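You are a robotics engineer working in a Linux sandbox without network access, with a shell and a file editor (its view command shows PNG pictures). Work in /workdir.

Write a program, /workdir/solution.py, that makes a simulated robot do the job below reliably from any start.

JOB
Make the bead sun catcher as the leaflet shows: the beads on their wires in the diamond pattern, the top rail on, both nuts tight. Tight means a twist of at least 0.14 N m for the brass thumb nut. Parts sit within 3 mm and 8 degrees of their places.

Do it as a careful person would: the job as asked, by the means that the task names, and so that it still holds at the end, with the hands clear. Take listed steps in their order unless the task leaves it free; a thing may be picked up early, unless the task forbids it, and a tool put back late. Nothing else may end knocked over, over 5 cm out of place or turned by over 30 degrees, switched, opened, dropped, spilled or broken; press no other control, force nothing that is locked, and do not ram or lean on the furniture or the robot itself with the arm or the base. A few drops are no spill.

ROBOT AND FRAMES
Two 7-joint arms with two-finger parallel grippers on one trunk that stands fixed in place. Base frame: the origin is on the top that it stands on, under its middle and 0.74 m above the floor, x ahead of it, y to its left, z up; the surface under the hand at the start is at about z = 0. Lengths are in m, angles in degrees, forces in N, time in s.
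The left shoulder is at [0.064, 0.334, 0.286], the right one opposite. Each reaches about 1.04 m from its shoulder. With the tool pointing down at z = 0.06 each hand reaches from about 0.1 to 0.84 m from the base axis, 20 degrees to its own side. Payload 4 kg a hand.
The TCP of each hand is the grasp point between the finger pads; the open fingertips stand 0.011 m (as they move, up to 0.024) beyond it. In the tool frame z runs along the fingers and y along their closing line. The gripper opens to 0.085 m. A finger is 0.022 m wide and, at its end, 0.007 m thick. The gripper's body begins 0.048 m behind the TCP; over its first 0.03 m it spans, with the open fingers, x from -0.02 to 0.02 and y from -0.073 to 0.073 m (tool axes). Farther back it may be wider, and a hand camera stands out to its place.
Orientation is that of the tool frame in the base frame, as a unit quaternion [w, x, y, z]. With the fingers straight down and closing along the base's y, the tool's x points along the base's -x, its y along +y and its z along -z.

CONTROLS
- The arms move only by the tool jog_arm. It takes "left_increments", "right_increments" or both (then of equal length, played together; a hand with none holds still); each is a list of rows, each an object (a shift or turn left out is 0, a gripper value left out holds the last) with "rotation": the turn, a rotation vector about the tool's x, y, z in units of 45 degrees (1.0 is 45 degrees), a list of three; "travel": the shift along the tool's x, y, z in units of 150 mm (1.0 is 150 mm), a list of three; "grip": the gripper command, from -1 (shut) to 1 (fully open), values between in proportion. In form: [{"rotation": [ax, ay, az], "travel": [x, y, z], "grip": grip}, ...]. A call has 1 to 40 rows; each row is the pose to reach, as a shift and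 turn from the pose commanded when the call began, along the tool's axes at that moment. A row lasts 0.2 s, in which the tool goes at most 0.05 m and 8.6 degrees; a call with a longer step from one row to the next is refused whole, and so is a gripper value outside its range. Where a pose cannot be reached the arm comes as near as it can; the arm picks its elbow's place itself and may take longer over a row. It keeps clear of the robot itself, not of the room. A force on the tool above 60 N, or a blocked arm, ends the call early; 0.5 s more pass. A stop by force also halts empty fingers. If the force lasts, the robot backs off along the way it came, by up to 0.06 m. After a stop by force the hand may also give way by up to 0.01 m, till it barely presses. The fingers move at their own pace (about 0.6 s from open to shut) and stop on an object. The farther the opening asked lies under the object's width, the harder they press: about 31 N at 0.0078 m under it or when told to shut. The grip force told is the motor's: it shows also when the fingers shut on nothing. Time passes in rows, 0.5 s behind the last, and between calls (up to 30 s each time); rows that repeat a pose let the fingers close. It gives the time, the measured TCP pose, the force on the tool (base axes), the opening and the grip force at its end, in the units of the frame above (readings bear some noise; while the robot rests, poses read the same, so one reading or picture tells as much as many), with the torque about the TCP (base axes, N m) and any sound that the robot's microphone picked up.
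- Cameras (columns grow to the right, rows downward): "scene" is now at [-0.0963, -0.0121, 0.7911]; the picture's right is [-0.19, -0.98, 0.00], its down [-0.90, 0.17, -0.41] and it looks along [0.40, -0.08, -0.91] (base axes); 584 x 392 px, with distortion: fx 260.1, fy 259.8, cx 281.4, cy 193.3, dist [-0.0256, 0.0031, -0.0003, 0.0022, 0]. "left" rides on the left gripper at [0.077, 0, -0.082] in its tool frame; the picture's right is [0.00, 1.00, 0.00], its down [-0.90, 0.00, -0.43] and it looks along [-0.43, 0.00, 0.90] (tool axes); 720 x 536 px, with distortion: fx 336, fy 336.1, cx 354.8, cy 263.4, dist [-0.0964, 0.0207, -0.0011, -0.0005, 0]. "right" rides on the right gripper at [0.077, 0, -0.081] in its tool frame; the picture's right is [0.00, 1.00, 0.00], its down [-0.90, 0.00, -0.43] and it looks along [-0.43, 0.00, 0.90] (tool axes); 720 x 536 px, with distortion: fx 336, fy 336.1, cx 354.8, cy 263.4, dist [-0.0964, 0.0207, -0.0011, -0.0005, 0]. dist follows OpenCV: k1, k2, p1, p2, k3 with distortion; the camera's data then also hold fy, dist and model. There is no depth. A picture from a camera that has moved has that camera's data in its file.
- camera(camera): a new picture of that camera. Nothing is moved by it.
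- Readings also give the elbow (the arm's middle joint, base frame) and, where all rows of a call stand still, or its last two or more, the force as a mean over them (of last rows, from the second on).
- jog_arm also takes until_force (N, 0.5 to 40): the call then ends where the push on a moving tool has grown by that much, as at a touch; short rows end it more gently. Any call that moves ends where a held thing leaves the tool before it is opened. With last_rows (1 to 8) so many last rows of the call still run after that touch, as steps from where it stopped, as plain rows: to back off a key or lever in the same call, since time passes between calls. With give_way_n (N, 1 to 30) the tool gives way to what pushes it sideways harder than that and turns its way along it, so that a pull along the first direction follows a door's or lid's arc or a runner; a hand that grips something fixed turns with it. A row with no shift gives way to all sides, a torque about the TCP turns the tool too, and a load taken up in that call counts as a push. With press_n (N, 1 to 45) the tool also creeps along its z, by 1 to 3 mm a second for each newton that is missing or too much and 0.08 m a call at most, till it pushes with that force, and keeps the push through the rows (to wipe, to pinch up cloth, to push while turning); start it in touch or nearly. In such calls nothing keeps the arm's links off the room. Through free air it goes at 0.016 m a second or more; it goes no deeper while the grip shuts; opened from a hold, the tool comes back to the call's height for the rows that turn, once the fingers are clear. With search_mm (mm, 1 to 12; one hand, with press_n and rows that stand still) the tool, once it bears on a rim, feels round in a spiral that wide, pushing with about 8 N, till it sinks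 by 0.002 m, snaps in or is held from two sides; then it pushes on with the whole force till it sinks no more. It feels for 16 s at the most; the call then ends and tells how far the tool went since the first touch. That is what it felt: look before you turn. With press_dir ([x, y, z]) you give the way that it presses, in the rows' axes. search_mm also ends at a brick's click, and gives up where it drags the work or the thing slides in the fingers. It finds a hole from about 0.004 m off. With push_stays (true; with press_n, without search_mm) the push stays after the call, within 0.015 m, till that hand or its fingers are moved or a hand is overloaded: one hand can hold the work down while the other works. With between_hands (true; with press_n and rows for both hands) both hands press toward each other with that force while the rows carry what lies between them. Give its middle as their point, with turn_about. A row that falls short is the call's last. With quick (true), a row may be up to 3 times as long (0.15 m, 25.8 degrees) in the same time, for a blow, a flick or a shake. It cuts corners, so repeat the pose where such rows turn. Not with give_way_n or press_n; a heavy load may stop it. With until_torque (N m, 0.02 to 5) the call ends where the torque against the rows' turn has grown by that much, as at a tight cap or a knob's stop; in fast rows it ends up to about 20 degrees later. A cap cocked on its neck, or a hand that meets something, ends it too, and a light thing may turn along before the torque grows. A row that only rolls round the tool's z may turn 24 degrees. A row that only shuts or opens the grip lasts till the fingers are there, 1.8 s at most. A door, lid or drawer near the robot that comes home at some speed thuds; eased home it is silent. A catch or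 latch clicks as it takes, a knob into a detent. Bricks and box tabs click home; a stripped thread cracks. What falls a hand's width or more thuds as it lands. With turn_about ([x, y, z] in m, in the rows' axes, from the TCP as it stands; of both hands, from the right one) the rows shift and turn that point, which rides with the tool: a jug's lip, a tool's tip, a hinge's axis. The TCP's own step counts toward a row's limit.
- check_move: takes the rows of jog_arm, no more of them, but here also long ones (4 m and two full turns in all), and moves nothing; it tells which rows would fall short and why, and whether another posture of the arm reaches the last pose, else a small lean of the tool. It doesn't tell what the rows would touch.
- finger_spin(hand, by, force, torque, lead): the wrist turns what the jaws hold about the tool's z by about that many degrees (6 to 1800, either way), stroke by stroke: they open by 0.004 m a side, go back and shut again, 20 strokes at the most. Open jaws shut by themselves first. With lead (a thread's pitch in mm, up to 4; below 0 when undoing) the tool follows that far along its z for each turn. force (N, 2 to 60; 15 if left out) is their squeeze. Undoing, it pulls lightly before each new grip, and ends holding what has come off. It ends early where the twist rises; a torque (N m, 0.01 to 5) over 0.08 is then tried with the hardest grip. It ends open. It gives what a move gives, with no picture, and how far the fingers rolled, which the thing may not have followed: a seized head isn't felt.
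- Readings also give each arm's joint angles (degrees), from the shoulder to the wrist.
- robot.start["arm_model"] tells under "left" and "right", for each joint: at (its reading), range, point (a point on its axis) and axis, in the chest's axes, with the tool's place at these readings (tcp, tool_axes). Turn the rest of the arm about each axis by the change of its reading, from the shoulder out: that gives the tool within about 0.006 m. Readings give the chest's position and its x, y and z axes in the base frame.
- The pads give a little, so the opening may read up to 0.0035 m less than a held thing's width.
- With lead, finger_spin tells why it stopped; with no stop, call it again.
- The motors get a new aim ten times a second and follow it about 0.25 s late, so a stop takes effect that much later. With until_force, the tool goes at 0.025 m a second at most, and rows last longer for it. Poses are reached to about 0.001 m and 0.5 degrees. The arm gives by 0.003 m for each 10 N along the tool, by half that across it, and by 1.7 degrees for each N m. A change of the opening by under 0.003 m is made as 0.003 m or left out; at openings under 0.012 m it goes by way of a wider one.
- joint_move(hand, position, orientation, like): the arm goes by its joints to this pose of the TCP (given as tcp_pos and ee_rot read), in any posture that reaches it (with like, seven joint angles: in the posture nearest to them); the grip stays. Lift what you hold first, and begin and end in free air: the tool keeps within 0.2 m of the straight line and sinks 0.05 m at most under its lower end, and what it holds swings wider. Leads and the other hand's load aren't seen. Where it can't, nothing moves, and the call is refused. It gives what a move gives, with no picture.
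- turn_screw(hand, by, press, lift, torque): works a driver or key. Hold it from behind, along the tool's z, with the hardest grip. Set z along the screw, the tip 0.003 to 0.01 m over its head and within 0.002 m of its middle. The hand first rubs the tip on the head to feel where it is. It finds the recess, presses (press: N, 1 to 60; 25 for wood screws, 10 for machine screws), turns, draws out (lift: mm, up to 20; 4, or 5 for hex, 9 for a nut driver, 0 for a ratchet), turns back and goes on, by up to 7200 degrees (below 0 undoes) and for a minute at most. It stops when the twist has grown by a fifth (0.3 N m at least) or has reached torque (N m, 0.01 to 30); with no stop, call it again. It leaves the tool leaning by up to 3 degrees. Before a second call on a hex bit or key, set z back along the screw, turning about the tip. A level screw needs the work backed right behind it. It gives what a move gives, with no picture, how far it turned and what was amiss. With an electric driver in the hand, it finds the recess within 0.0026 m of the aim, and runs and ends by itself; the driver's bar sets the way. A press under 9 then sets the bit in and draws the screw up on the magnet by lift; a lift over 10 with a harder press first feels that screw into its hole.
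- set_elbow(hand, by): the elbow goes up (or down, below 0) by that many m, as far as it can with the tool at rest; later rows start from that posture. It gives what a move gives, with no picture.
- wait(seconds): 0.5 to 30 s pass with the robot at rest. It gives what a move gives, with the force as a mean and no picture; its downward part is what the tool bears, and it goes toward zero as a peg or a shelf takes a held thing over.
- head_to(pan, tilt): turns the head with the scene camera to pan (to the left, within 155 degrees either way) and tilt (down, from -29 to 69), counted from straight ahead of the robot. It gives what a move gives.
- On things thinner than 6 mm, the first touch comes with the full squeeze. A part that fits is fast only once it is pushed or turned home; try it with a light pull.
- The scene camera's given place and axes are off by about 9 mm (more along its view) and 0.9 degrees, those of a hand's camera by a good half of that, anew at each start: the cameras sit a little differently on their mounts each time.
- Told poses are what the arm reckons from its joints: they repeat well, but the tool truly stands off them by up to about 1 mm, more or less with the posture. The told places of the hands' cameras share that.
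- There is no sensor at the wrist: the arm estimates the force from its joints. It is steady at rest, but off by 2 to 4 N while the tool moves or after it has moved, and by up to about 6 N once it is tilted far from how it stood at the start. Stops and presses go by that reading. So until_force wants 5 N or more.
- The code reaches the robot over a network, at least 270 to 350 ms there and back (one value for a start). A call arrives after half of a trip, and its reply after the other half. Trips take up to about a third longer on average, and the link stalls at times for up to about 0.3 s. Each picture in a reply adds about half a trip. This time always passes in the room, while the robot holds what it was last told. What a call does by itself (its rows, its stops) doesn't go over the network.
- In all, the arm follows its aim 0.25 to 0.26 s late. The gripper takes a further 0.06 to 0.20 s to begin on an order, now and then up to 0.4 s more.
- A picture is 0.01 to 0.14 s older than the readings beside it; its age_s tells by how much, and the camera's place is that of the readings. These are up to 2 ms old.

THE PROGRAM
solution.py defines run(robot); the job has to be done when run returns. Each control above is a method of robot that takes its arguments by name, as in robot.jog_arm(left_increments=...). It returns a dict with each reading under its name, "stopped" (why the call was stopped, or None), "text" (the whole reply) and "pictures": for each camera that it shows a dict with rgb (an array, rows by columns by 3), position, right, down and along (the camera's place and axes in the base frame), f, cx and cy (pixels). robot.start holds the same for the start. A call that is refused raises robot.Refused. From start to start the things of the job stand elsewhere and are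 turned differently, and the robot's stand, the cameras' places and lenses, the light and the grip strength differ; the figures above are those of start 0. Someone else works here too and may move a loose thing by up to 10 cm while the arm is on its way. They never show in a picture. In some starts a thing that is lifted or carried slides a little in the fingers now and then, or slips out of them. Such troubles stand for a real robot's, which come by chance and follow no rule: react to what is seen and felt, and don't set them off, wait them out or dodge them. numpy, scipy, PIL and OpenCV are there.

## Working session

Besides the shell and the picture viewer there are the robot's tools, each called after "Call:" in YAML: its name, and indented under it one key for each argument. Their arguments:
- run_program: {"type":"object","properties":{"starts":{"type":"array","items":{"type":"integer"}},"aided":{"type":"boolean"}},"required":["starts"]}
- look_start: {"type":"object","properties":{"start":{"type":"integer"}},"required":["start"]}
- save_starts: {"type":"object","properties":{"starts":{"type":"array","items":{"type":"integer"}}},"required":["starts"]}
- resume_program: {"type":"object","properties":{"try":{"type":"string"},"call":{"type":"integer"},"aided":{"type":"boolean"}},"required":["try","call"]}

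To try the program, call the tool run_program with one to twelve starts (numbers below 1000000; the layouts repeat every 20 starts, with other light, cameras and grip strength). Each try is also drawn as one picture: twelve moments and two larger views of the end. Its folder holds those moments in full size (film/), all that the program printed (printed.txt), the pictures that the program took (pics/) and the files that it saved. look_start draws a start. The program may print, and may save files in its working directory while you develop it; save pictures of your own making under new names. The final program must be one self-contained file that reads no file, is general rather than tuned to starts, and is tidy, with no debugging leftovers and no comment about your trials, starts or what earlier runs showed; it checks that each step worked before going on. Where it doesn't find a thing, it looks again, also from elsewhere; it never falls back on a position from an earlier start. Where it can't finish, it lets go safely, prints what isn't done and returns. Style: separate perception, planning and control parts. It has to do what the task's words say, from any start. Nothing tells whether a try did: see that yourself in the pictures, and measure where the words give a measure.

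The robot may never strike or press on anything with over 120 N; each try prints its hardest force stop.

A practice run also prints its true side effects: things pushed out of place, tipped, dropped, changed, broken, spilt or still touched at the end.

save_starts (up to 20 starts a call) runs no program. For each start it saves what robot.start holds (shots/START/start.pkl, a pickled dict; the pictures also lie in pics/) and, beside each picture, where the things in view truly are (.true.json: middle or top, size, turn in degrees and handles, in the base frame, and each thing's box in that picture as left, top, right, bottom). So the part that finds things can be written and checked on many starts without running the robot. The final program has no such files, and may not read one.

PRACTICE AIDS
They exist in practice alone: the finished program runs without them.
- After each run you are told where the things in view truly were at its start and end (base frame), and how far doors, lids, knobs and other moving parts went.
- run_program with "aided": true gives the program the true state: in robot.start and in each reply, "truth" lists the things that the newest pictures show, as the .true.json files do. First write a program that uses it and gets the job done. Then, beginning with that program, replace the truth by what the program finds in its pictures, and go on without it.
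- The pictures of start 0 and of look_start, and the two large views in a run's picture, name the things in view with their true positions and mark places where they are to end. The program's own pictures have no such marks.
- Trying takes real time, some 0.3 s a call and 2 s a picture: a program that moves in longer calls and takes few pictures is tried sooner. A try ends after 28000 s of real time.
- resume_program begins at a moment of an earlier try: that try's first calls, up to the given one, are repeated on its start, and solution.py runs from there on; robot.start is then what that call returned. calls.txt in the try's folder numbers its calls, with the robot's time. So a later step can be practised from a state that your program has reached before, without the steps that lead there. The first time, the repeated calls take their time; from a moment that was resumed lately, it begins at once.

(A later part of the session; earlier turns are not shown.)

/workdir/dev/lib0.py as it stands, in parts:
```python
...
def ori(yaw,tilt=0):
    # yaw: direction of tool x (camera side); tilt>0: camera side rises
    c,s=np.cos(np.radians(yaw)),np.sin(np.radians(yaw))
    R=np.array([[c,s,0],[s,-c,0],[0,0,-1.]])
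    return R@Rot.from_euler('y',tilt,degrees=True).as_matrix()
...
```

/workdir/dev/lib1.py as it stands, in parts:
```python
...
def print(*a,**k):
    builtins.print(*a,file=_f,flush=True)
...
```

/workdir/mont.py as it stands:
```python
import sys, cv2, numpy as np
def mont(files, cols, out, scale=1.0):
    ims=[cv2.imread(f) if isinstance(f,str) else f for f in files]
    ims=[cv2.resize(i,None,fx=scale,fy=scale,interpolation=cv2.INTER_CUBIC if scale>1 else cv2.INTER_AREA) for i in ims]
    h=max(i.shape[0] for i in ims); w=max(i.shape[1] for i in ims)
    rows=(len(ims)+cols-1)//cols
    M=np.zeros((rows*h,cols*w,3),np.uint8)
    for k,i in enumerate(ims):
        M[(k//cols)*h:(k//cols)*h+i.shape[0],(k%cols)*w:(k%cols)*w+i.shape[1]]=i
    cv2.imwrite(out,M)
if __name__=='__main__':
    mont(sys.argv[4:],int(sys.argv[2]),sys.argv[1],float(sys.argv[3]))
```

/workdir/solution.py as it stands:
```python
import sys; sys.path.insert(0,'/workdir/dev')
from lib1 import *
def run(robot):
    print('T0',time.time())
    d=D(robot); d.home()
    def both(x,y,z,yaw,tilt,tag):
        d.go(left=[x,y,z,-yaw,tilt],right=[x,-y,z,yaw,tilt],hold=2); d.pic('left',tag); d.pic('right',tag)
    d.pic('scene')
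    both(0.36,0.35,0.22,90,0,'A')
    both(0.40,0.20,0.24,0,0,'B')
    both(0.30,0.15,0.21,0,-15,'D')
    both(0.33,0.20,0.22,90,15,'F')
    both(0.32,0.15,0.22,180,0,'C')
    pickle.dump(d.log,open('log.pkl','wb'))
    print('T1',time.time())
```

Call:
run_program:
  starts: [12,13,14,15,16,17,18,19]
  aided: true

```text
start 12: the program ran to its end; ended at 42 s after 19 calls; force stops 0; side effects: none; picture: runs/006_start12/film.png
truly, at the start (base frame, m): sun catcher base middle [0.35, 0.057, 0.068], turned -90.0 degrees; blue resin bead middle [0.214, -0.266, 0.011], turned 89.0 degrees; white resin bead middle [0.287, 0.18, 0.021], turned 18.0 degrees; red resin bead middle [0.356, -0.294, 0.011], turned 43.0 degrees; white resin bead middle [0.476, 0.381, 0.011], turned -15.0 degrees; blue resin bead middle [0.484, 0.323, 0.011], turned -56.0 degrees; white resin bead middle [0.165, -0.299, 0.011], turned 109.0 degrees; red resin bead middle [0.287, 0.268, 0.021], turned -85.0 degrees; yellow resin bead middle [0.347, -0.162, 0.021], turned -143.0 degrees; red resin bead middle [0.219, 0.189, 0.021], turned -166.0 degrees; white resin bead middle [0.429, -0.126, 0.021], turned -151.0 degrees; blue resin bead middle [0.274, 0.227, 0.021], turned 175.0 degrees; white resin bead middle [0.217, -0.099, 0.021], turned -4.0 degrees; red resin bead middle [0.202, 0.268, 0.021], turned -25.0 degrees; white resin bead middle [0.291, -0.242, 0.021], turned -78.0 degrees; blue resin bead middle [0.514, 0.212, 0.011], turned -99.0 degrees
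truly, at the end (base frame, m): sun catcher base middle [0.35, 0.057, 0.068], turned -90.0 degrees; blue resin bead middle [0.214, -0.266, 0.011], turned 89.0 degrees; white resin bead middle [0.287, 0.18, 0.021], turned 18.0 degrees; red resin bead middle [0.356, -0.294, 0.011], turned 43.0 degrees; white resin bead middle [0.476, 0.381, 0.011], turned -15.0 degrees; blue resin bead middle [0.484, 0.323, 0.011], turned -56.0 degrees; white resin bead middle [0.165, -0.299, 0.011], turned 109.0 degrees; red resin bead middle [0.287, 0.268, 0.021], turned -85.0 degrees; yellow resin bead middle [0.347, -0.162, 0.021], turned -143.0 degrees; red resin bead middle [0.219, 0.189, 0.021], turned -166.0 degrees; white resin bead middle [0.429, -0.126, 0.021], turned -151.0 degrees; blue resin bead middle [0.274, 0.227, 0.021], turned 175.0 degrees; white resin bead middle [0.217, -0.099, 0.021], turned -4.0 degrees; red resin bead middle [0.202, 0.268, 0.021], turned -25.0 degrees; white resin bead middle [0.291, -0.242, 0.021], turned -78.0 degrees; blue resin bead middle [0.514, 0.212, 0.011], turned -99.0 degrees

start 13: the program ran to its end; ended at 34 s after 19 calls; force stops 0; side effects: none; picture: runs/006_start13/film.png
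truly, at the start (base frame, m): sun catcher base middle [0.424, 0.034, 0.068], turned 81.0 degrees; blue resin bead middle [0.217, -0.371, 0.011], turned -103.0 degrees; white resin bead middle [0.458, 0.224, 0.021], turned 129.0 degrees; red resin bead middle [0.288, -0.221, 0.021], turned -89.0 degrees; white resin bead middle [0.438, 0.329, 0.011], turned -74.0 degrees; blue resin bead middle [0.265, 0.24, 0.021], turned 106.0 degrees; white resin bead middle [0.278, -0.036, 0.021], turned -40.0 degrees; red resin bead middle [0.178, 0.324, 0.012], turned 162.0 degrees; yellow resin bead middle [0.351, -0.118, 0.021], turned 93.0 degrees; red resin bead middle [0.221, 0.176, 0.021], turned 111.0 degrees; white resin bead middle [0.333, -0.065, 0.021], turned -91.0 degrees; blue resin bead middle [0.255, 0.299, 0.021], turned -38.0 degrees; white resin bead middle [0.141, -0.147, 0.011], turned -128.0 degrees; red resin bead middle [0.38, 0.297, 0.021], turned -160.0 degrees; white resin bead middle [0.346, -0.351, 0.011], turned -57.0 degrees; blue resin bead middle [0.196, 0.224, 0.021], turned 71.0 degrees
truly, at the end (base frame, m): sun catcher base middle [0.424, 0.034, 0.068], turned 81.0 degrees; blue resin bead middle [0.217, -0.371, 0.011], turned -103.0 degrees; white resin bead middle [0.458, 0.224, 0.021], turned 129.0 degrees; red resin bead middle [0.288, -0.221, 0.021], turned -89.0 degrees; white resin bead middle [0.438, 0.329, 0.011], turned -74.0 degrees; blue resin bead middle [0.265, 0.24, 0.021], turned 106.0 degrees; white resin bead middle [0.278, -0.036, 0.021], turned -40.0 degrees; red resin bead middle [0.178, 0.324, 0.012], turned 162.0 degrees; yellow resin bead middle [0.351, -0.118, 0.021], turned 93.0 degrees; red resin bead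 middle [0.221, 0.176, 0.021], turned 111.0 degrees; white resin bead middle [0.333, -0.065, 0.021], turned -91.0 degrees; blue resin bead middle [0.255, 0.299, 0.021], turned -38.0 degrees; white resin bead middle [0.141, -0.147, 0.011], turned -128.0 degrees; red resin bead middle [0.38, 0.297, 0.021], turned -160.0 degrees; white resin bead middle [0.346, -0.351, 0.011], turned -57.0 degrees; blue resin bead middle [0.196, 0.224, 0.021], turned 71.0 degrees

start 14: the program ran to its end; ended at 42 s after 19 calls; force stops 0; side effects: none; picture: runs/006_start14/film.png
truly, at the start (base frame, m): sun catcher base middle [0.35, 0.007, 0.068], turned -90.0 degrees; blue resin bead middle [0.241, -0.198, 0.021], turned -80.0 degrees; white resin bead middle [0.208, 0.166, 0.021], turned -145.0 degrees; red resin bead middle [0.287, -0.217, 0.021], turned -90.0 degrees; white resin bead middle [0.213, 0.331, 0.012], turned 0.0 degrees; blue resin bead middle [0.332, 0.242, 0.021], turned -25.0 degrees; white resin bead middle [0.141, -0.181, 0.011], turned 59.0 degrees; red resin bead middle [0.454, 0.362, 0.011], turned -80.0 degrees; yellow resin bead middle [0.458, -0.271, 0.021], turned -180.0 degrees; red resin bead middle [0.282, 0.221, 0.021], turned -173.0 degrees; white resin bead middle [0.452, 0.02, 0.021], turned -107.0 degrees; blue resin bead middle [0.332, 0.199, 0.021], turned -160.0 degrees; white resin bead middle [0.241, -0.264, 0.021], turned 12.0 degrees; red resin bead middle [0.445, 0.205, 0.021], turned -1.0 degrees; white resin bead middle [0.287, -0.273, 0.021], turned -90.0 degrees; blue resin bead middle [0.482, 0.249, 0.011], turned 99.0 degrees
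truly, at the end (base frame, m): sun catcher base middle [0.35, 0.007, 0.068], turned -90.0 degrees; blue resin bead middle [0.241, -0.198, 0.021], turned -80.0 degrees; white resin bead middle [0.208, 0.166, 0.021], turned -145.0 degrees; red resin bead middle [0.287, -0.217, 0.021], turned -90.0 degrees; white resin bead middle [0.213, 0.331, 0.012], turned 0.0 degrees; blue resin bead middle [0.332, 0.242, 0.021], turned -25.0 degrees; white resin bead middle [0.141, -0.181, 0.011], turned 59.0 degrees; red resin bead middle [0.454, 0.362, 0.011], turned -80.0 degrees; yellow resin bead middle [0.458, -0.271, 0.021], turned -180.0 degrees; red resin bead middle [0.282, 0.221, 0.021], turned -173.0 degrees; white resin bead middle [0.452, 0.02, 0.021], turned -107.0 degrees; blue resin bead middle [0.332, 0.199, 0.021], turned -160.0 degrees; white resin bead middle [0.241, -0.264, 0.021], turned 12.0 degrees; red resin bead middle [0.445, 0.205, 0.021], turned -1.0 degrees; white resin bead middle [0.287, -0.273, 0.021], turned -90.0 degrees; blue resin bead middle [0.482, 0.249, 0.011], turned 99.0 degrees

start 15: the program ran to its end; ended at 33 s after 19 calls; force stops 0; side effects: none; picture: runs/006_start15/film.png
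truly, at the start (base frame, m): sun catcher base middle [0.35, 0.107, 0.068], turned -90.0 degrees; blue resin bead middle [0.281, 0.158, 0.021], turned -71.0 degrees; white resin bead middle [0.213, 0.387, 0.021], turned -156.0 degrees; red resin bead middle [0.359, -0.227, 0.012], turned -169.0 degrees; white resin bead middle [0.423, 0.274, 0.021], turned 68.0 degrees; blue resin bead middle [0.287, 0.229, 0.021], turned 92.0 degrees; white resin bead middle [0.145, 0.051, 0.011], turned 9.0 degrees; red resin bead middle [0.291, 0.323, 0.021], turned 11.0 degrees; yellow resin bead middle [0.376, -0.138, 0.021], turned -179.0 degrees; red resin bead middle [0.139, 0.165, 0.011], turned -9.0 degrees; white resin bead middle [0.453, 0.075, 0.021], turned 120.0 degrees; blue resin bead middle [0.31, 0.27, 0.021], turned 110.0 degrees; white resin bead middle [0.166, -0.217, 0.011], turned -90.0 degrees; red resin bead middle [0.438, 0.4, 0.021], turned -13.0 degrees; white resin bead middle [0.312, -0.115, 0.021], turned -97.0 degrees; blue resin bead middle [0.511, 0.306, 0.012], turned -49.0 degrees
truly, at the end (base frame, m): sun catcher base middle [0.35, 0.107, 0.068], turned -90.0 degrees; blue resin bead middle [0.281, 0.158, 0.021], turned -71.0 degrees; white resin bead middle [0.213, 0.387, 0.021], turned -156.0 degrees; red resin bead middle [0.359, -0.227, 0.012], turned -169.0 degrees; white resin bead middle [0.423, 0.274, 0.021], turned 68.0 degrees; blue resin bead middle [0.287, 0.229, 0.021], turned 92.0 degrees; white resin bead middle [0.145, 0.051, 0.011], turned 9.0 degrees; red resin bead middle [0.291, 0.323, 0.021], turned 11.0 degrees; yellow resin bead middle [0.376, -0.138, 0.021], turned -179.0 degrees; red resin bead middle [0.139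, 0.165, 0.011], turned -9.0 degrees; white resin bead middle [0.453, 0.075, 0.021], turned 120.0 degrees; blue resin bead middle [0.31, 0.27, 0.021], turned 110.0 degrees; white resin bead middle [0.166, -0.217, 0.011], turned -90.0 degrees; red resin bead middle [0.438, 0.4, 0.021], turned -13.0 degrees; white resin bead middle [0.312, -0.115, 0.021], turned -97.0 degrees; blue resin bead middle [0.511, 0.306, 0.012], turned -49.0 degrees

start 16: the program ran to its end; ended at 33 s after 19 calls; force stops 0; side effects: none; picture: runs/006_start16/film.png
truly, at the start (base frame, m): sun catcher base middle [0.35, 0.057, 0.068], turned -90.0 degrees; blue resin bead middle [0.168, -0.181, 0.011], turned -49.0 degrees; white resin bead middle [0.17, 0.164, 0.011], turned 165.0 degrees; red resin bead middle [0.452, -0.273, 0.011], turned -14.0 degrees; white resin bead middle [0.236, 0.406, 0.011], turned 15.0 degrees; blue resin bead middle [0.369, 0.26, 0.021], turned -30.0 degrees; white resin bead middle [0.143, -0.246, 0.011], turned 47.0 degrees; red resin bead middle [0.286, 0.144, 0.021], turned -26.0 degrees; yellow resin bead middle [0.452, -0.061, 0.021], turned -70.0 degrees; red resin bead middle [0.3, 0.344, 0.021], turned 135.0 degrees; white resin bead middle [0.399, -0.155, 0.021], turned -111.0 degrees; blue resin bead middle [0.452, 0.202, 0.021], turned 10.0 degrees; white resin bead middle [0.202, -0.286, 0.011], turned -97.0 degrees; red resin bead middle [0.365, 0.208, 0.021], turned 141.0 degrees; white resin bead middle [0.287, -0.223, 0.021], turned -90.0 degrees; blue resin bead middle [0.165, 0.307, 0.012], turned 112.0 degrees
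truly, at the end (base frame, m): sun catcher base middle [0.35, 0.057, 0.068], turned -90.0 degrees; blue resin bead middle [0.168, -0.181, 0.011], turned -49.0 degrees; white resin bead middle [0.17, 0.164, 0.011], turned 165.0 degrees; red resin bead middle [0.452, -0.273, 0.011], turned -14.0 degrees; white resin bead middle [0.236, 0.406, 0.011], turned 15.0 degrees; blue resin bead middle [0.369, 0.26, 0.021], turned -30.0 degrees; white resin bead middle [0.143, -0.246, 0.011], turned 47.0 degrees; red resin bead middle [0.286, 0.144, 0.021], turned -26.0 degrees; yellow resin bead middle [0.452, -0.061, 0.021], turned -70.0 degrees; red resin bead middle [0.3, 0.344, 0.021], turned 135.0 degrees; white resin bead middle [0.399, -0.155, 0.021], turned -111.0 degrees; blue resin bead middle [0.452, 0.202, 0.021], turned 10.0 degrees; white resin bead middle [0.202, -0.286, 0.011], turned -97.0 degrees; red resin bead middle [0.365, 0.208, 0.021], turned 141.0 degrees; white resin bead middle [0.287, -0.223, 0.021], turned -90.0 degrees; blue resin bead middle [0.165, 0.307, 0.012], turned 112.0 degrees

start 17: the program ran to its end; ended at 43 s after 19 calls; force stops 0; side effects: none; picture: runs/006_start17/film.png
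truly, at the start (base frame, m): sun catcher base middle [0.378, -0.076, 0.068], turned 99.0 degrees; blue resin bead middle [0.131, -0.193, 0.011], turned 51.0 degrees; white resin bead middle [0.192, 0.041, 0.021], turned -149.0 degrees; red resin bead middle [0.287, -0.317, 0.021], turned -90.0 degrees; white resin bead middle [0.196, -0.014, 0.021], turned -94.0 degrees; blue resin bead middle [0.393, 0.208, 0.021], turned 66.0 degrees; white resin bead middle [0.184, -0.42, 0.011], turned 62.0 degrees; red resin bead middle [0.461, 0.061, 0.021], turned 57.0 degrees; yellow resin bead middle [0.388, -0.237, 0.021], turned -115.0 degrees; red resin bead middle [0.33, 0.078, 0.021], turned -145.0 degrees; white resin bead middle [0.344, -0.332, 0.021], turned -33.0 degrees; blue resin bead middle [0.458, 0.242, 0.012], turned 157.0 degrees; white resin bead middle [0.268, -0.428, 0.011], turned -86.0 degrees; red resin bead middle [0.287, -0.1, 0.021], turned 113.0 degrees; white resin bead middle [0.287, -0.373, 0.021], turned -90.0 degrees; blue resin bead middle [0.276, 0.131, 0.021], turned -15.0 degrees
truly, at the end (base frame, m): sun catcher base middle [0.378, -0.076, 0.068], turned 99.0 degrees; blue resin bead middle [0.131, -0.193, 0.011], turned 51.0 degrees; white resin bead middle [0.192, 0.041, 0.021], turned -149.0 degrees; red resin bead middle [0.287, -0.317, 0.021], turned -90.0 degrees; white resin bead middle [0.196, -0.014, 0.021], turned -94.0 degrees; blue resin bead middle [0.393, 0.208, 0.021], turned 66.0 degrees; white resin bead middle [0.184, -0.42, 0.011], turned 62.0 degrees; red resin bead middle [0.461, 0.061, 0.021], turned 57.0 degrees; yellow resin bead middle [0.388, -0.237, 0.021], turned -115.0 degrees; red resin bead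 middle [0.33, 0.078, 0.021], turned -145.0 degrees; white resin bead middle [0.344, -0.332, 0.021], turned -33.0 degrees; blue resin bead middle [0.458, 0.242, 0.012], turned 157.0 degrees; white resin bead middle [0.268, -0.428, 0.011], turned -86.0 degrees; red resin bead middle [0.287, -0.1, 0.021], turned 113.0 degrees; white resin bead middle [0.287, -0.373, 0.021], turned -90.0 degrees; blue resin bead middle [0.276, 0.131, 0.021], turned -15.0 degrees

start 18: the program ran to its end; ended at 33 s after 19 calls; force stops 0; side effects: none; picture: runs/006_start18/film.png
truly, at the start (base frame, m): sun catcher base middle [0.35, 0.007, 0.068], turned -90.0 degrees; blue resin bead middle [0.151, -0.07, 0.011], turned -91.0 degrees; white resin bead middle [0.267, 0.368, 0.011], turned -59.0 degrees; red resin bead middle [0.287, -0.217, 0.021], turned -90.0 degrees; white resin bead middle [0.201, 0.284, 0.021], turned -54.0 degrees; blue resin bead middle [0.144, 0.076, 0.011], turned 37.0 degrees; white resin bead middle [0.143, -0.11, 0.011], turned -170.0 degrees; red resin bead middle [0.485, 0.365, 0.011], turned -167.0 degrees; yellow resin bead middle [0.452, 0.033, 0.021], turned 126.0 degrees; red resin bead middle [0.192, 0.157, 0.021], turned -86.0 degrees; white resin bead middle [0.335, -0.295, 0.021], turned -107.0 degrees; blue resin bead middle [0.375, 0.196, 0.021], turned -87.0 degrees; white resin bead middle [0.263, -0.365, 0.011], turned -134.0 degrees; red resin bead middle [0.204, 0.223, 0.021], turned 58.0 degrees; white resin bead middle [0.287, -0.273, 0.021], turned -90.0 degrees; blue resin bead middle [0.448, 0.233, 0.021], turned -125.0 degrees
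truly, at the end (base frame, m): sun catcher base middle [0.35, 0.007, 0.068], turned -90.0 degrees; blue resin bead middle [0.151, -0.07, 0.011], turned -91.0 degrees; white resin bead middle [0.267, 0.368, 0.011], turned -59.0 degrees; red resin bead middle [0.287, -0.217, 0.021], turned -90.0 degrees; white resin bead middle [0.201, 0.284, 0.021], turned -54.0 degrees; blue resin bead middle [0.144, 0.076, 0.011], turned 37.0 degrees; white resin bead middle [0.143, -0.11, 0.011], turned -170.0 degrees; red resin bead middle [0.485, 0.365, 0.011], turned -167.0 degrees; yellow resin bead middle [0.452, 0.033, 0.021], turned 126.0 degrees; red resin bead middle [0.192, 0.157, 0.021], turned -86.0 degrees; white resin bead middle [0.335, -0.295, 0.021], turned -107.0 degrees; blue resin bead middle [0.375, 0.196, 0.021], turned -87.0 degrees; white resin bead middle [0.263, -0.365, 0.011], turned -134.0 degrees; red resin bead middle [0.204, 0.223, 0.021], turned 58.0 degrees; white resin bead middle [0.287, -0.273, 0.021], turned -90.0 degrees; blue resin bead middle [0.448, 0.233, 0.021], turned -125.0 degrees

start 19: the program ran to its end; ended at 32 s after 19 calls; force stops 0; side effects: none; picture: runs/006_start19/film.png
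truly, at the start (base frame, m): sun catcher base middle [0.438, 0.087, 0.068], turned 91.0 degrees; blue resin bead middle [0.149, -0.121, 0.011], turned -138.0 degrees; white resin bead middle [0.282, 0.222, 0.021], turned -41.0 degrees; red resin bead middle [0.4, -0.2, 0.021], turned -19.0 degrees; white resin bead middle [0.328, 0.22, 0.021], turned 166.0 degrees; blue resin bead middle [0.376, 0.431, 0.011], turned 59.0 degrees; white resin bead middle [0.178, -0.078, 0.011], turned 104.0 degrees; red resin bead middle [0.436, 0.374, 0.021], turned 99.0 degrees; yellow resin bead middle [0.392, -0.088, 0.021], turned 28.0 degrees; red resin bead middle [0.329, 0.317, 0.021], turned 105.0 degrees; white resin bead middle [0.355, 0.131, 0.021], turned 117.0 degrees; blue resin bead middle [0.459, 0.307, 0.021], turned 9.0 degrees; white resin bead middle [0.164, -0.237, 0.011], turned -90.0 degrees; red resin bead middle [0.379, 0.309, 0.021], turned 110.0 degrees; white resin bead middle [0.331, -0.201, 0.021], turned -10.0 degrees; blue resin bead middle [0.194, 0.388, 0.021], turned 166.0 degrees
truly, at the end (base frame, m): sun catcher base middle [0.438, 0.087, 0.068], turned 91.0 degrees; blue resin bead middle [0.149, -0.121, 0.011], turned -138.0 degrees; white resin bead middle [0.282, 0.222, 0.021], turned -41.0 degrees; red resin bead middle [0.4, -0.2, 0.021], turned -19.0 degrees; white resin bead middle [0.328, 0.22, 0.021], turned 166.0 degrees; blue resin bead middle [0.376, 0.431, 0.011], turned 59.0 degrees; white resin bead middle [0.178, -0.078, 0.011], turned 104.0 degrees; red resin bead middle [0.436, 0.374, 0.021], turned 99.0 degrees; yellow resin bead middle [0.392, -0.088, 0.021], turned 28.0 degrees; red resin bead middle [0.329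, 0.317, 0.021], turned 105.0 degrees; white resin bead middle [0.355, 0.131, 0.021], turned 117.0 degrees; blue resin bead middle [0.459, 0.307, 0.021], turned 9.0 degrees; white resin bead middle [0.164, -0.237, 0.011], turned -90.0 degrees; red resin bead middle [0.379, 0.309, 0.021], turned 110.0 degrees; white resin bead middle [0.331, -0.201, 0.021], turned -10.0 degrees; blue resin bead middle [0.194, 0.388, 0.021], turned 166.0 degrees
```

```bash
cd /workdir; mkdir -p data; for i in $(seq 0 19); do cp runs/00[56]_start$i/log.pkl data/s$i.pkl; done; python3 - <<'E'
import pickle,cv2
from mont import mont
L=pickle.load(open('data/s15.pkl','rb'))
print([(l['cam'],l['tag']) for l in L])
mont([l['pic']['rgb'][:,:,::-1] for l in L if l['cam']=='left']+[L[0]['pic']['rgb'][:,:,::-1]],2,'v/a.png')
E
```

```text
[('scene', ''), ('left', 'A'), ('right', 'A'), ('left', 'B'), ('right', 'B'), ('left', 'D'), ('right', 'D'), ('left', 'F'), ('right', 'F'), ('left', 'C'), ('right', 'C')]
```

View /workdir/v/a.png

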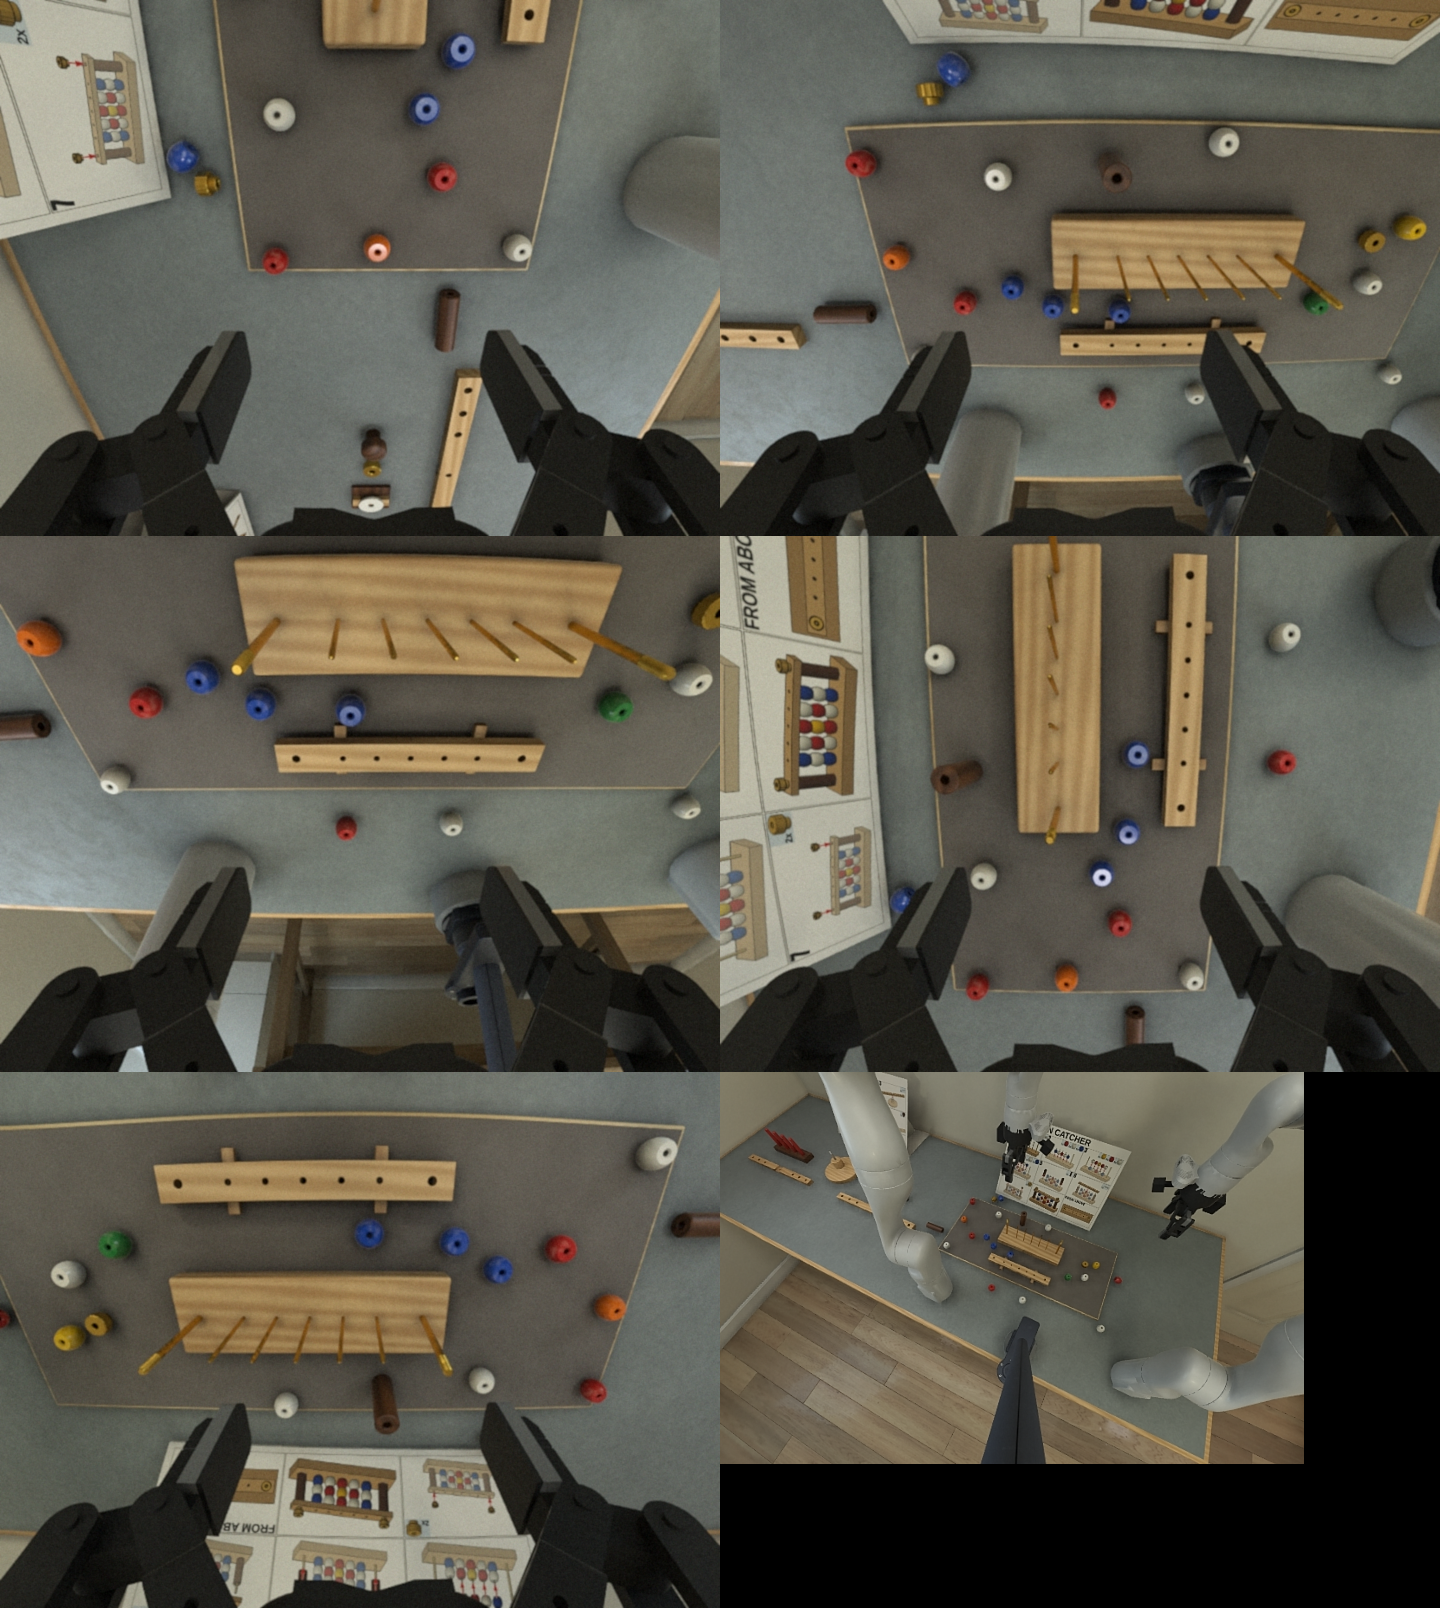

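```bash
cd /workdir
cat > dev/ortho.py <<'E'
import numpy as np, cv2
def proj(p,X):
    d=X-p['position']; c=np.stack([d@p['right'],d@p['down'],d@p['along']],-1)
    z=np.maximum(c[...,2],1e-3); x=c[...,0]/z; y=c[...,1]/z; r2=np.minimum(x*x+y*y,4); k1,k2,p1,p2,k3=p['dist']
    f=1+k1*r2+k2*r2*r2
    return np.stack([(x*f+2*p1*x*y+p2*(r2+2*x*x))*p['f']+p['cx'],(y*f+p1*(r2+2*y*y)+2*p2*x*y)*p['fy']+p['cy']],-1),c
def mosaic(L,z=0.02,res=0.001):
    xs=np.arange(0.58,0.04,-res); ys=np.arange(0.56,-0.50,-res)
    X=np.stack(np.broadcast_arrays(xs[:,None],ys[None,:],z),-1)
    out=np.zeros(X.shape,np.uint8); best=np.full(X.shape[:2],-9.)
    for l in L:
        if l['cam']=='scene': continue
        p=l['pic']; uv,c=proj(p,X); d=X-p['position']; n=np.linalg.norm(d,axis=-1)
        ok=(uv[...,0]>0)&(uv[...,0]<719)&(uv[...,1]>0)&((uv[...,1]<310)|((abs(uv[...,0]-355)<95)&(uv[...,1]<480)))
        sc=np.where(ok,-d[...,2]/n-n,-9)
        im=cv2.remap(p['rgb'],uv[...,0].astype('f'),uv[...,1].astype('f'),cv2.INTER_LINEAR)
        m=sc>best; out[m]=im[m]; best[m]=sc[m]
    return out
E
python3 - <<'E'
import sys,pickle; sys.path.insert(0,'dev')
from ortho import *; from mont import mont
ims=[]
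for s in range(20):
    m=mosaic(pickle.load(open(f'data/s{s}.pkl','rb')),res=0.0011)[:,:,::-1].copy(); cv2.putText(m,str(s),(5,25),0,1,(0,255,255),2); ims.append(m)
mont(ims[:8],2,'v/o0.png'); mont(ims[8:16],2,'v/o1.png'); mont(ims[16:],2,'v/o2.png')
E
```

```text
(no output)
```

View /workdir/v/o0.png

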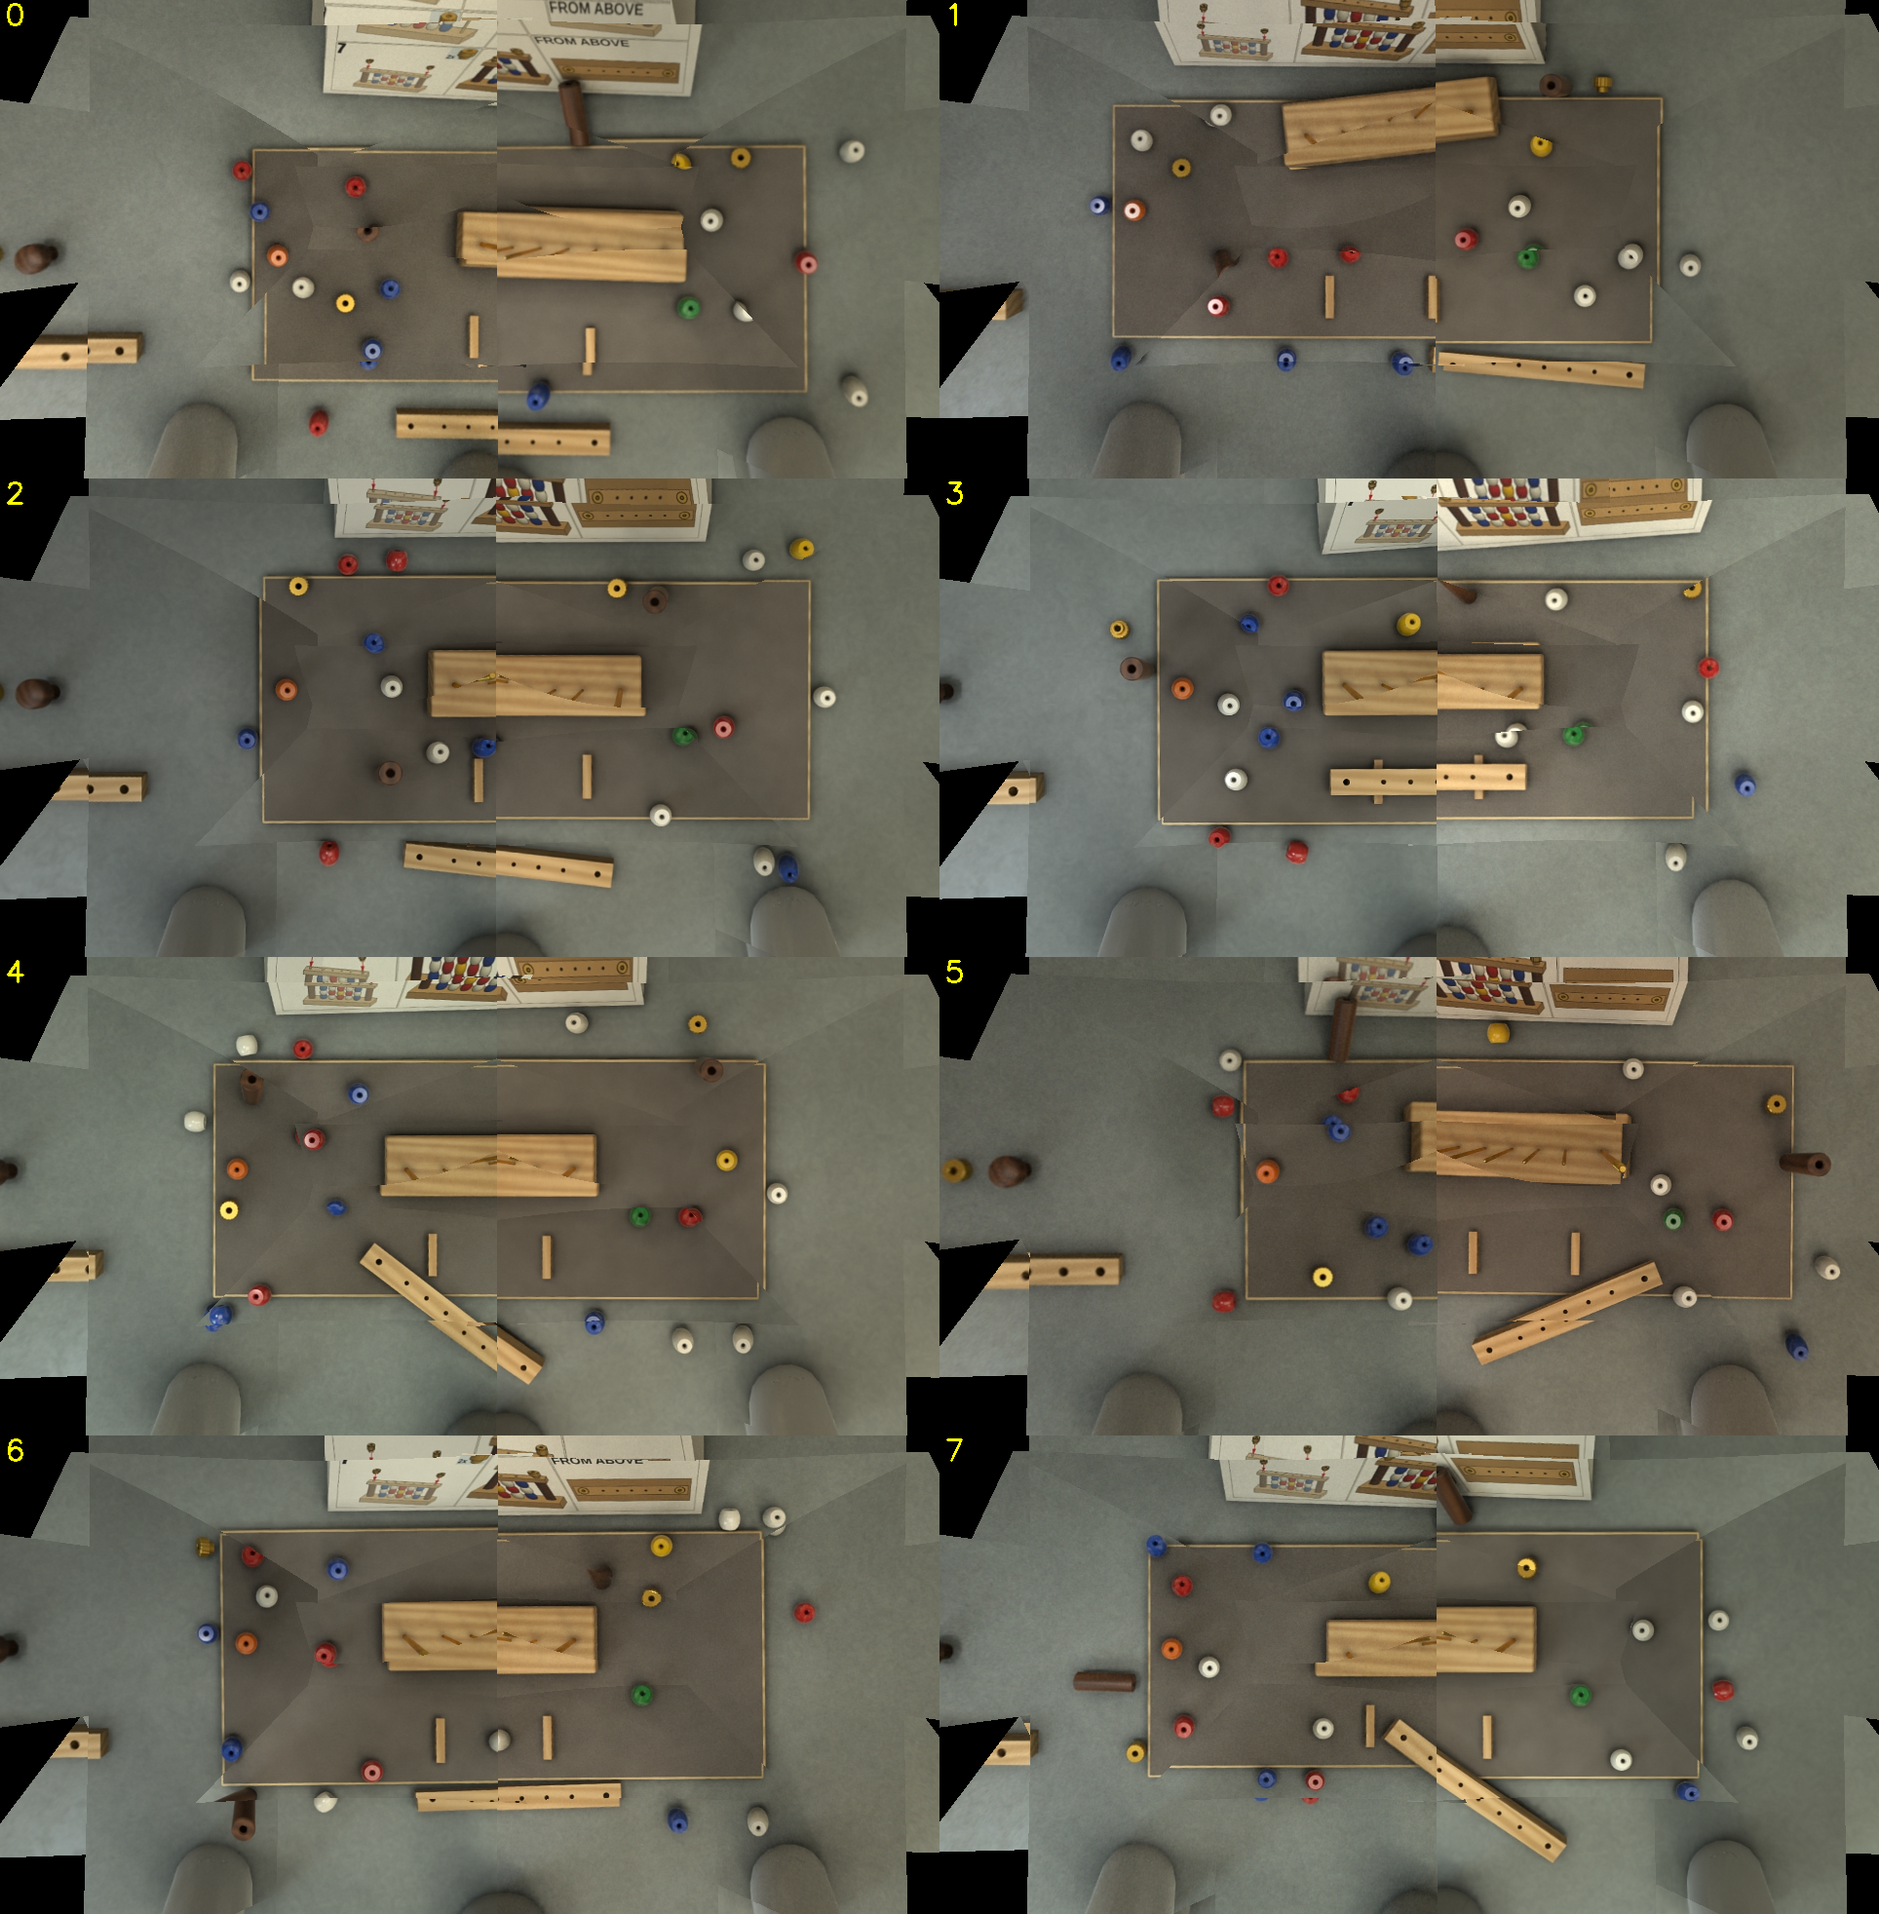

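```bash
cd /workdir; python3 - <<'E'
import sys,pickle; sys.path.insert(0,'dev')
from ortho import *; from mont import mont
ims=[]
for s in range(8,20):
    m=mosaic(pickle.load(open(f'data/s{s}.pkl','rb')),res=0.0016)[:,:,::-1].copy(); cv2.putText(m,str(s),(5,25),0,1,(0,255,255),2); ims.append(m)
mont(ims,3,'v/o1.png')
E
```

```text
(no output)
```

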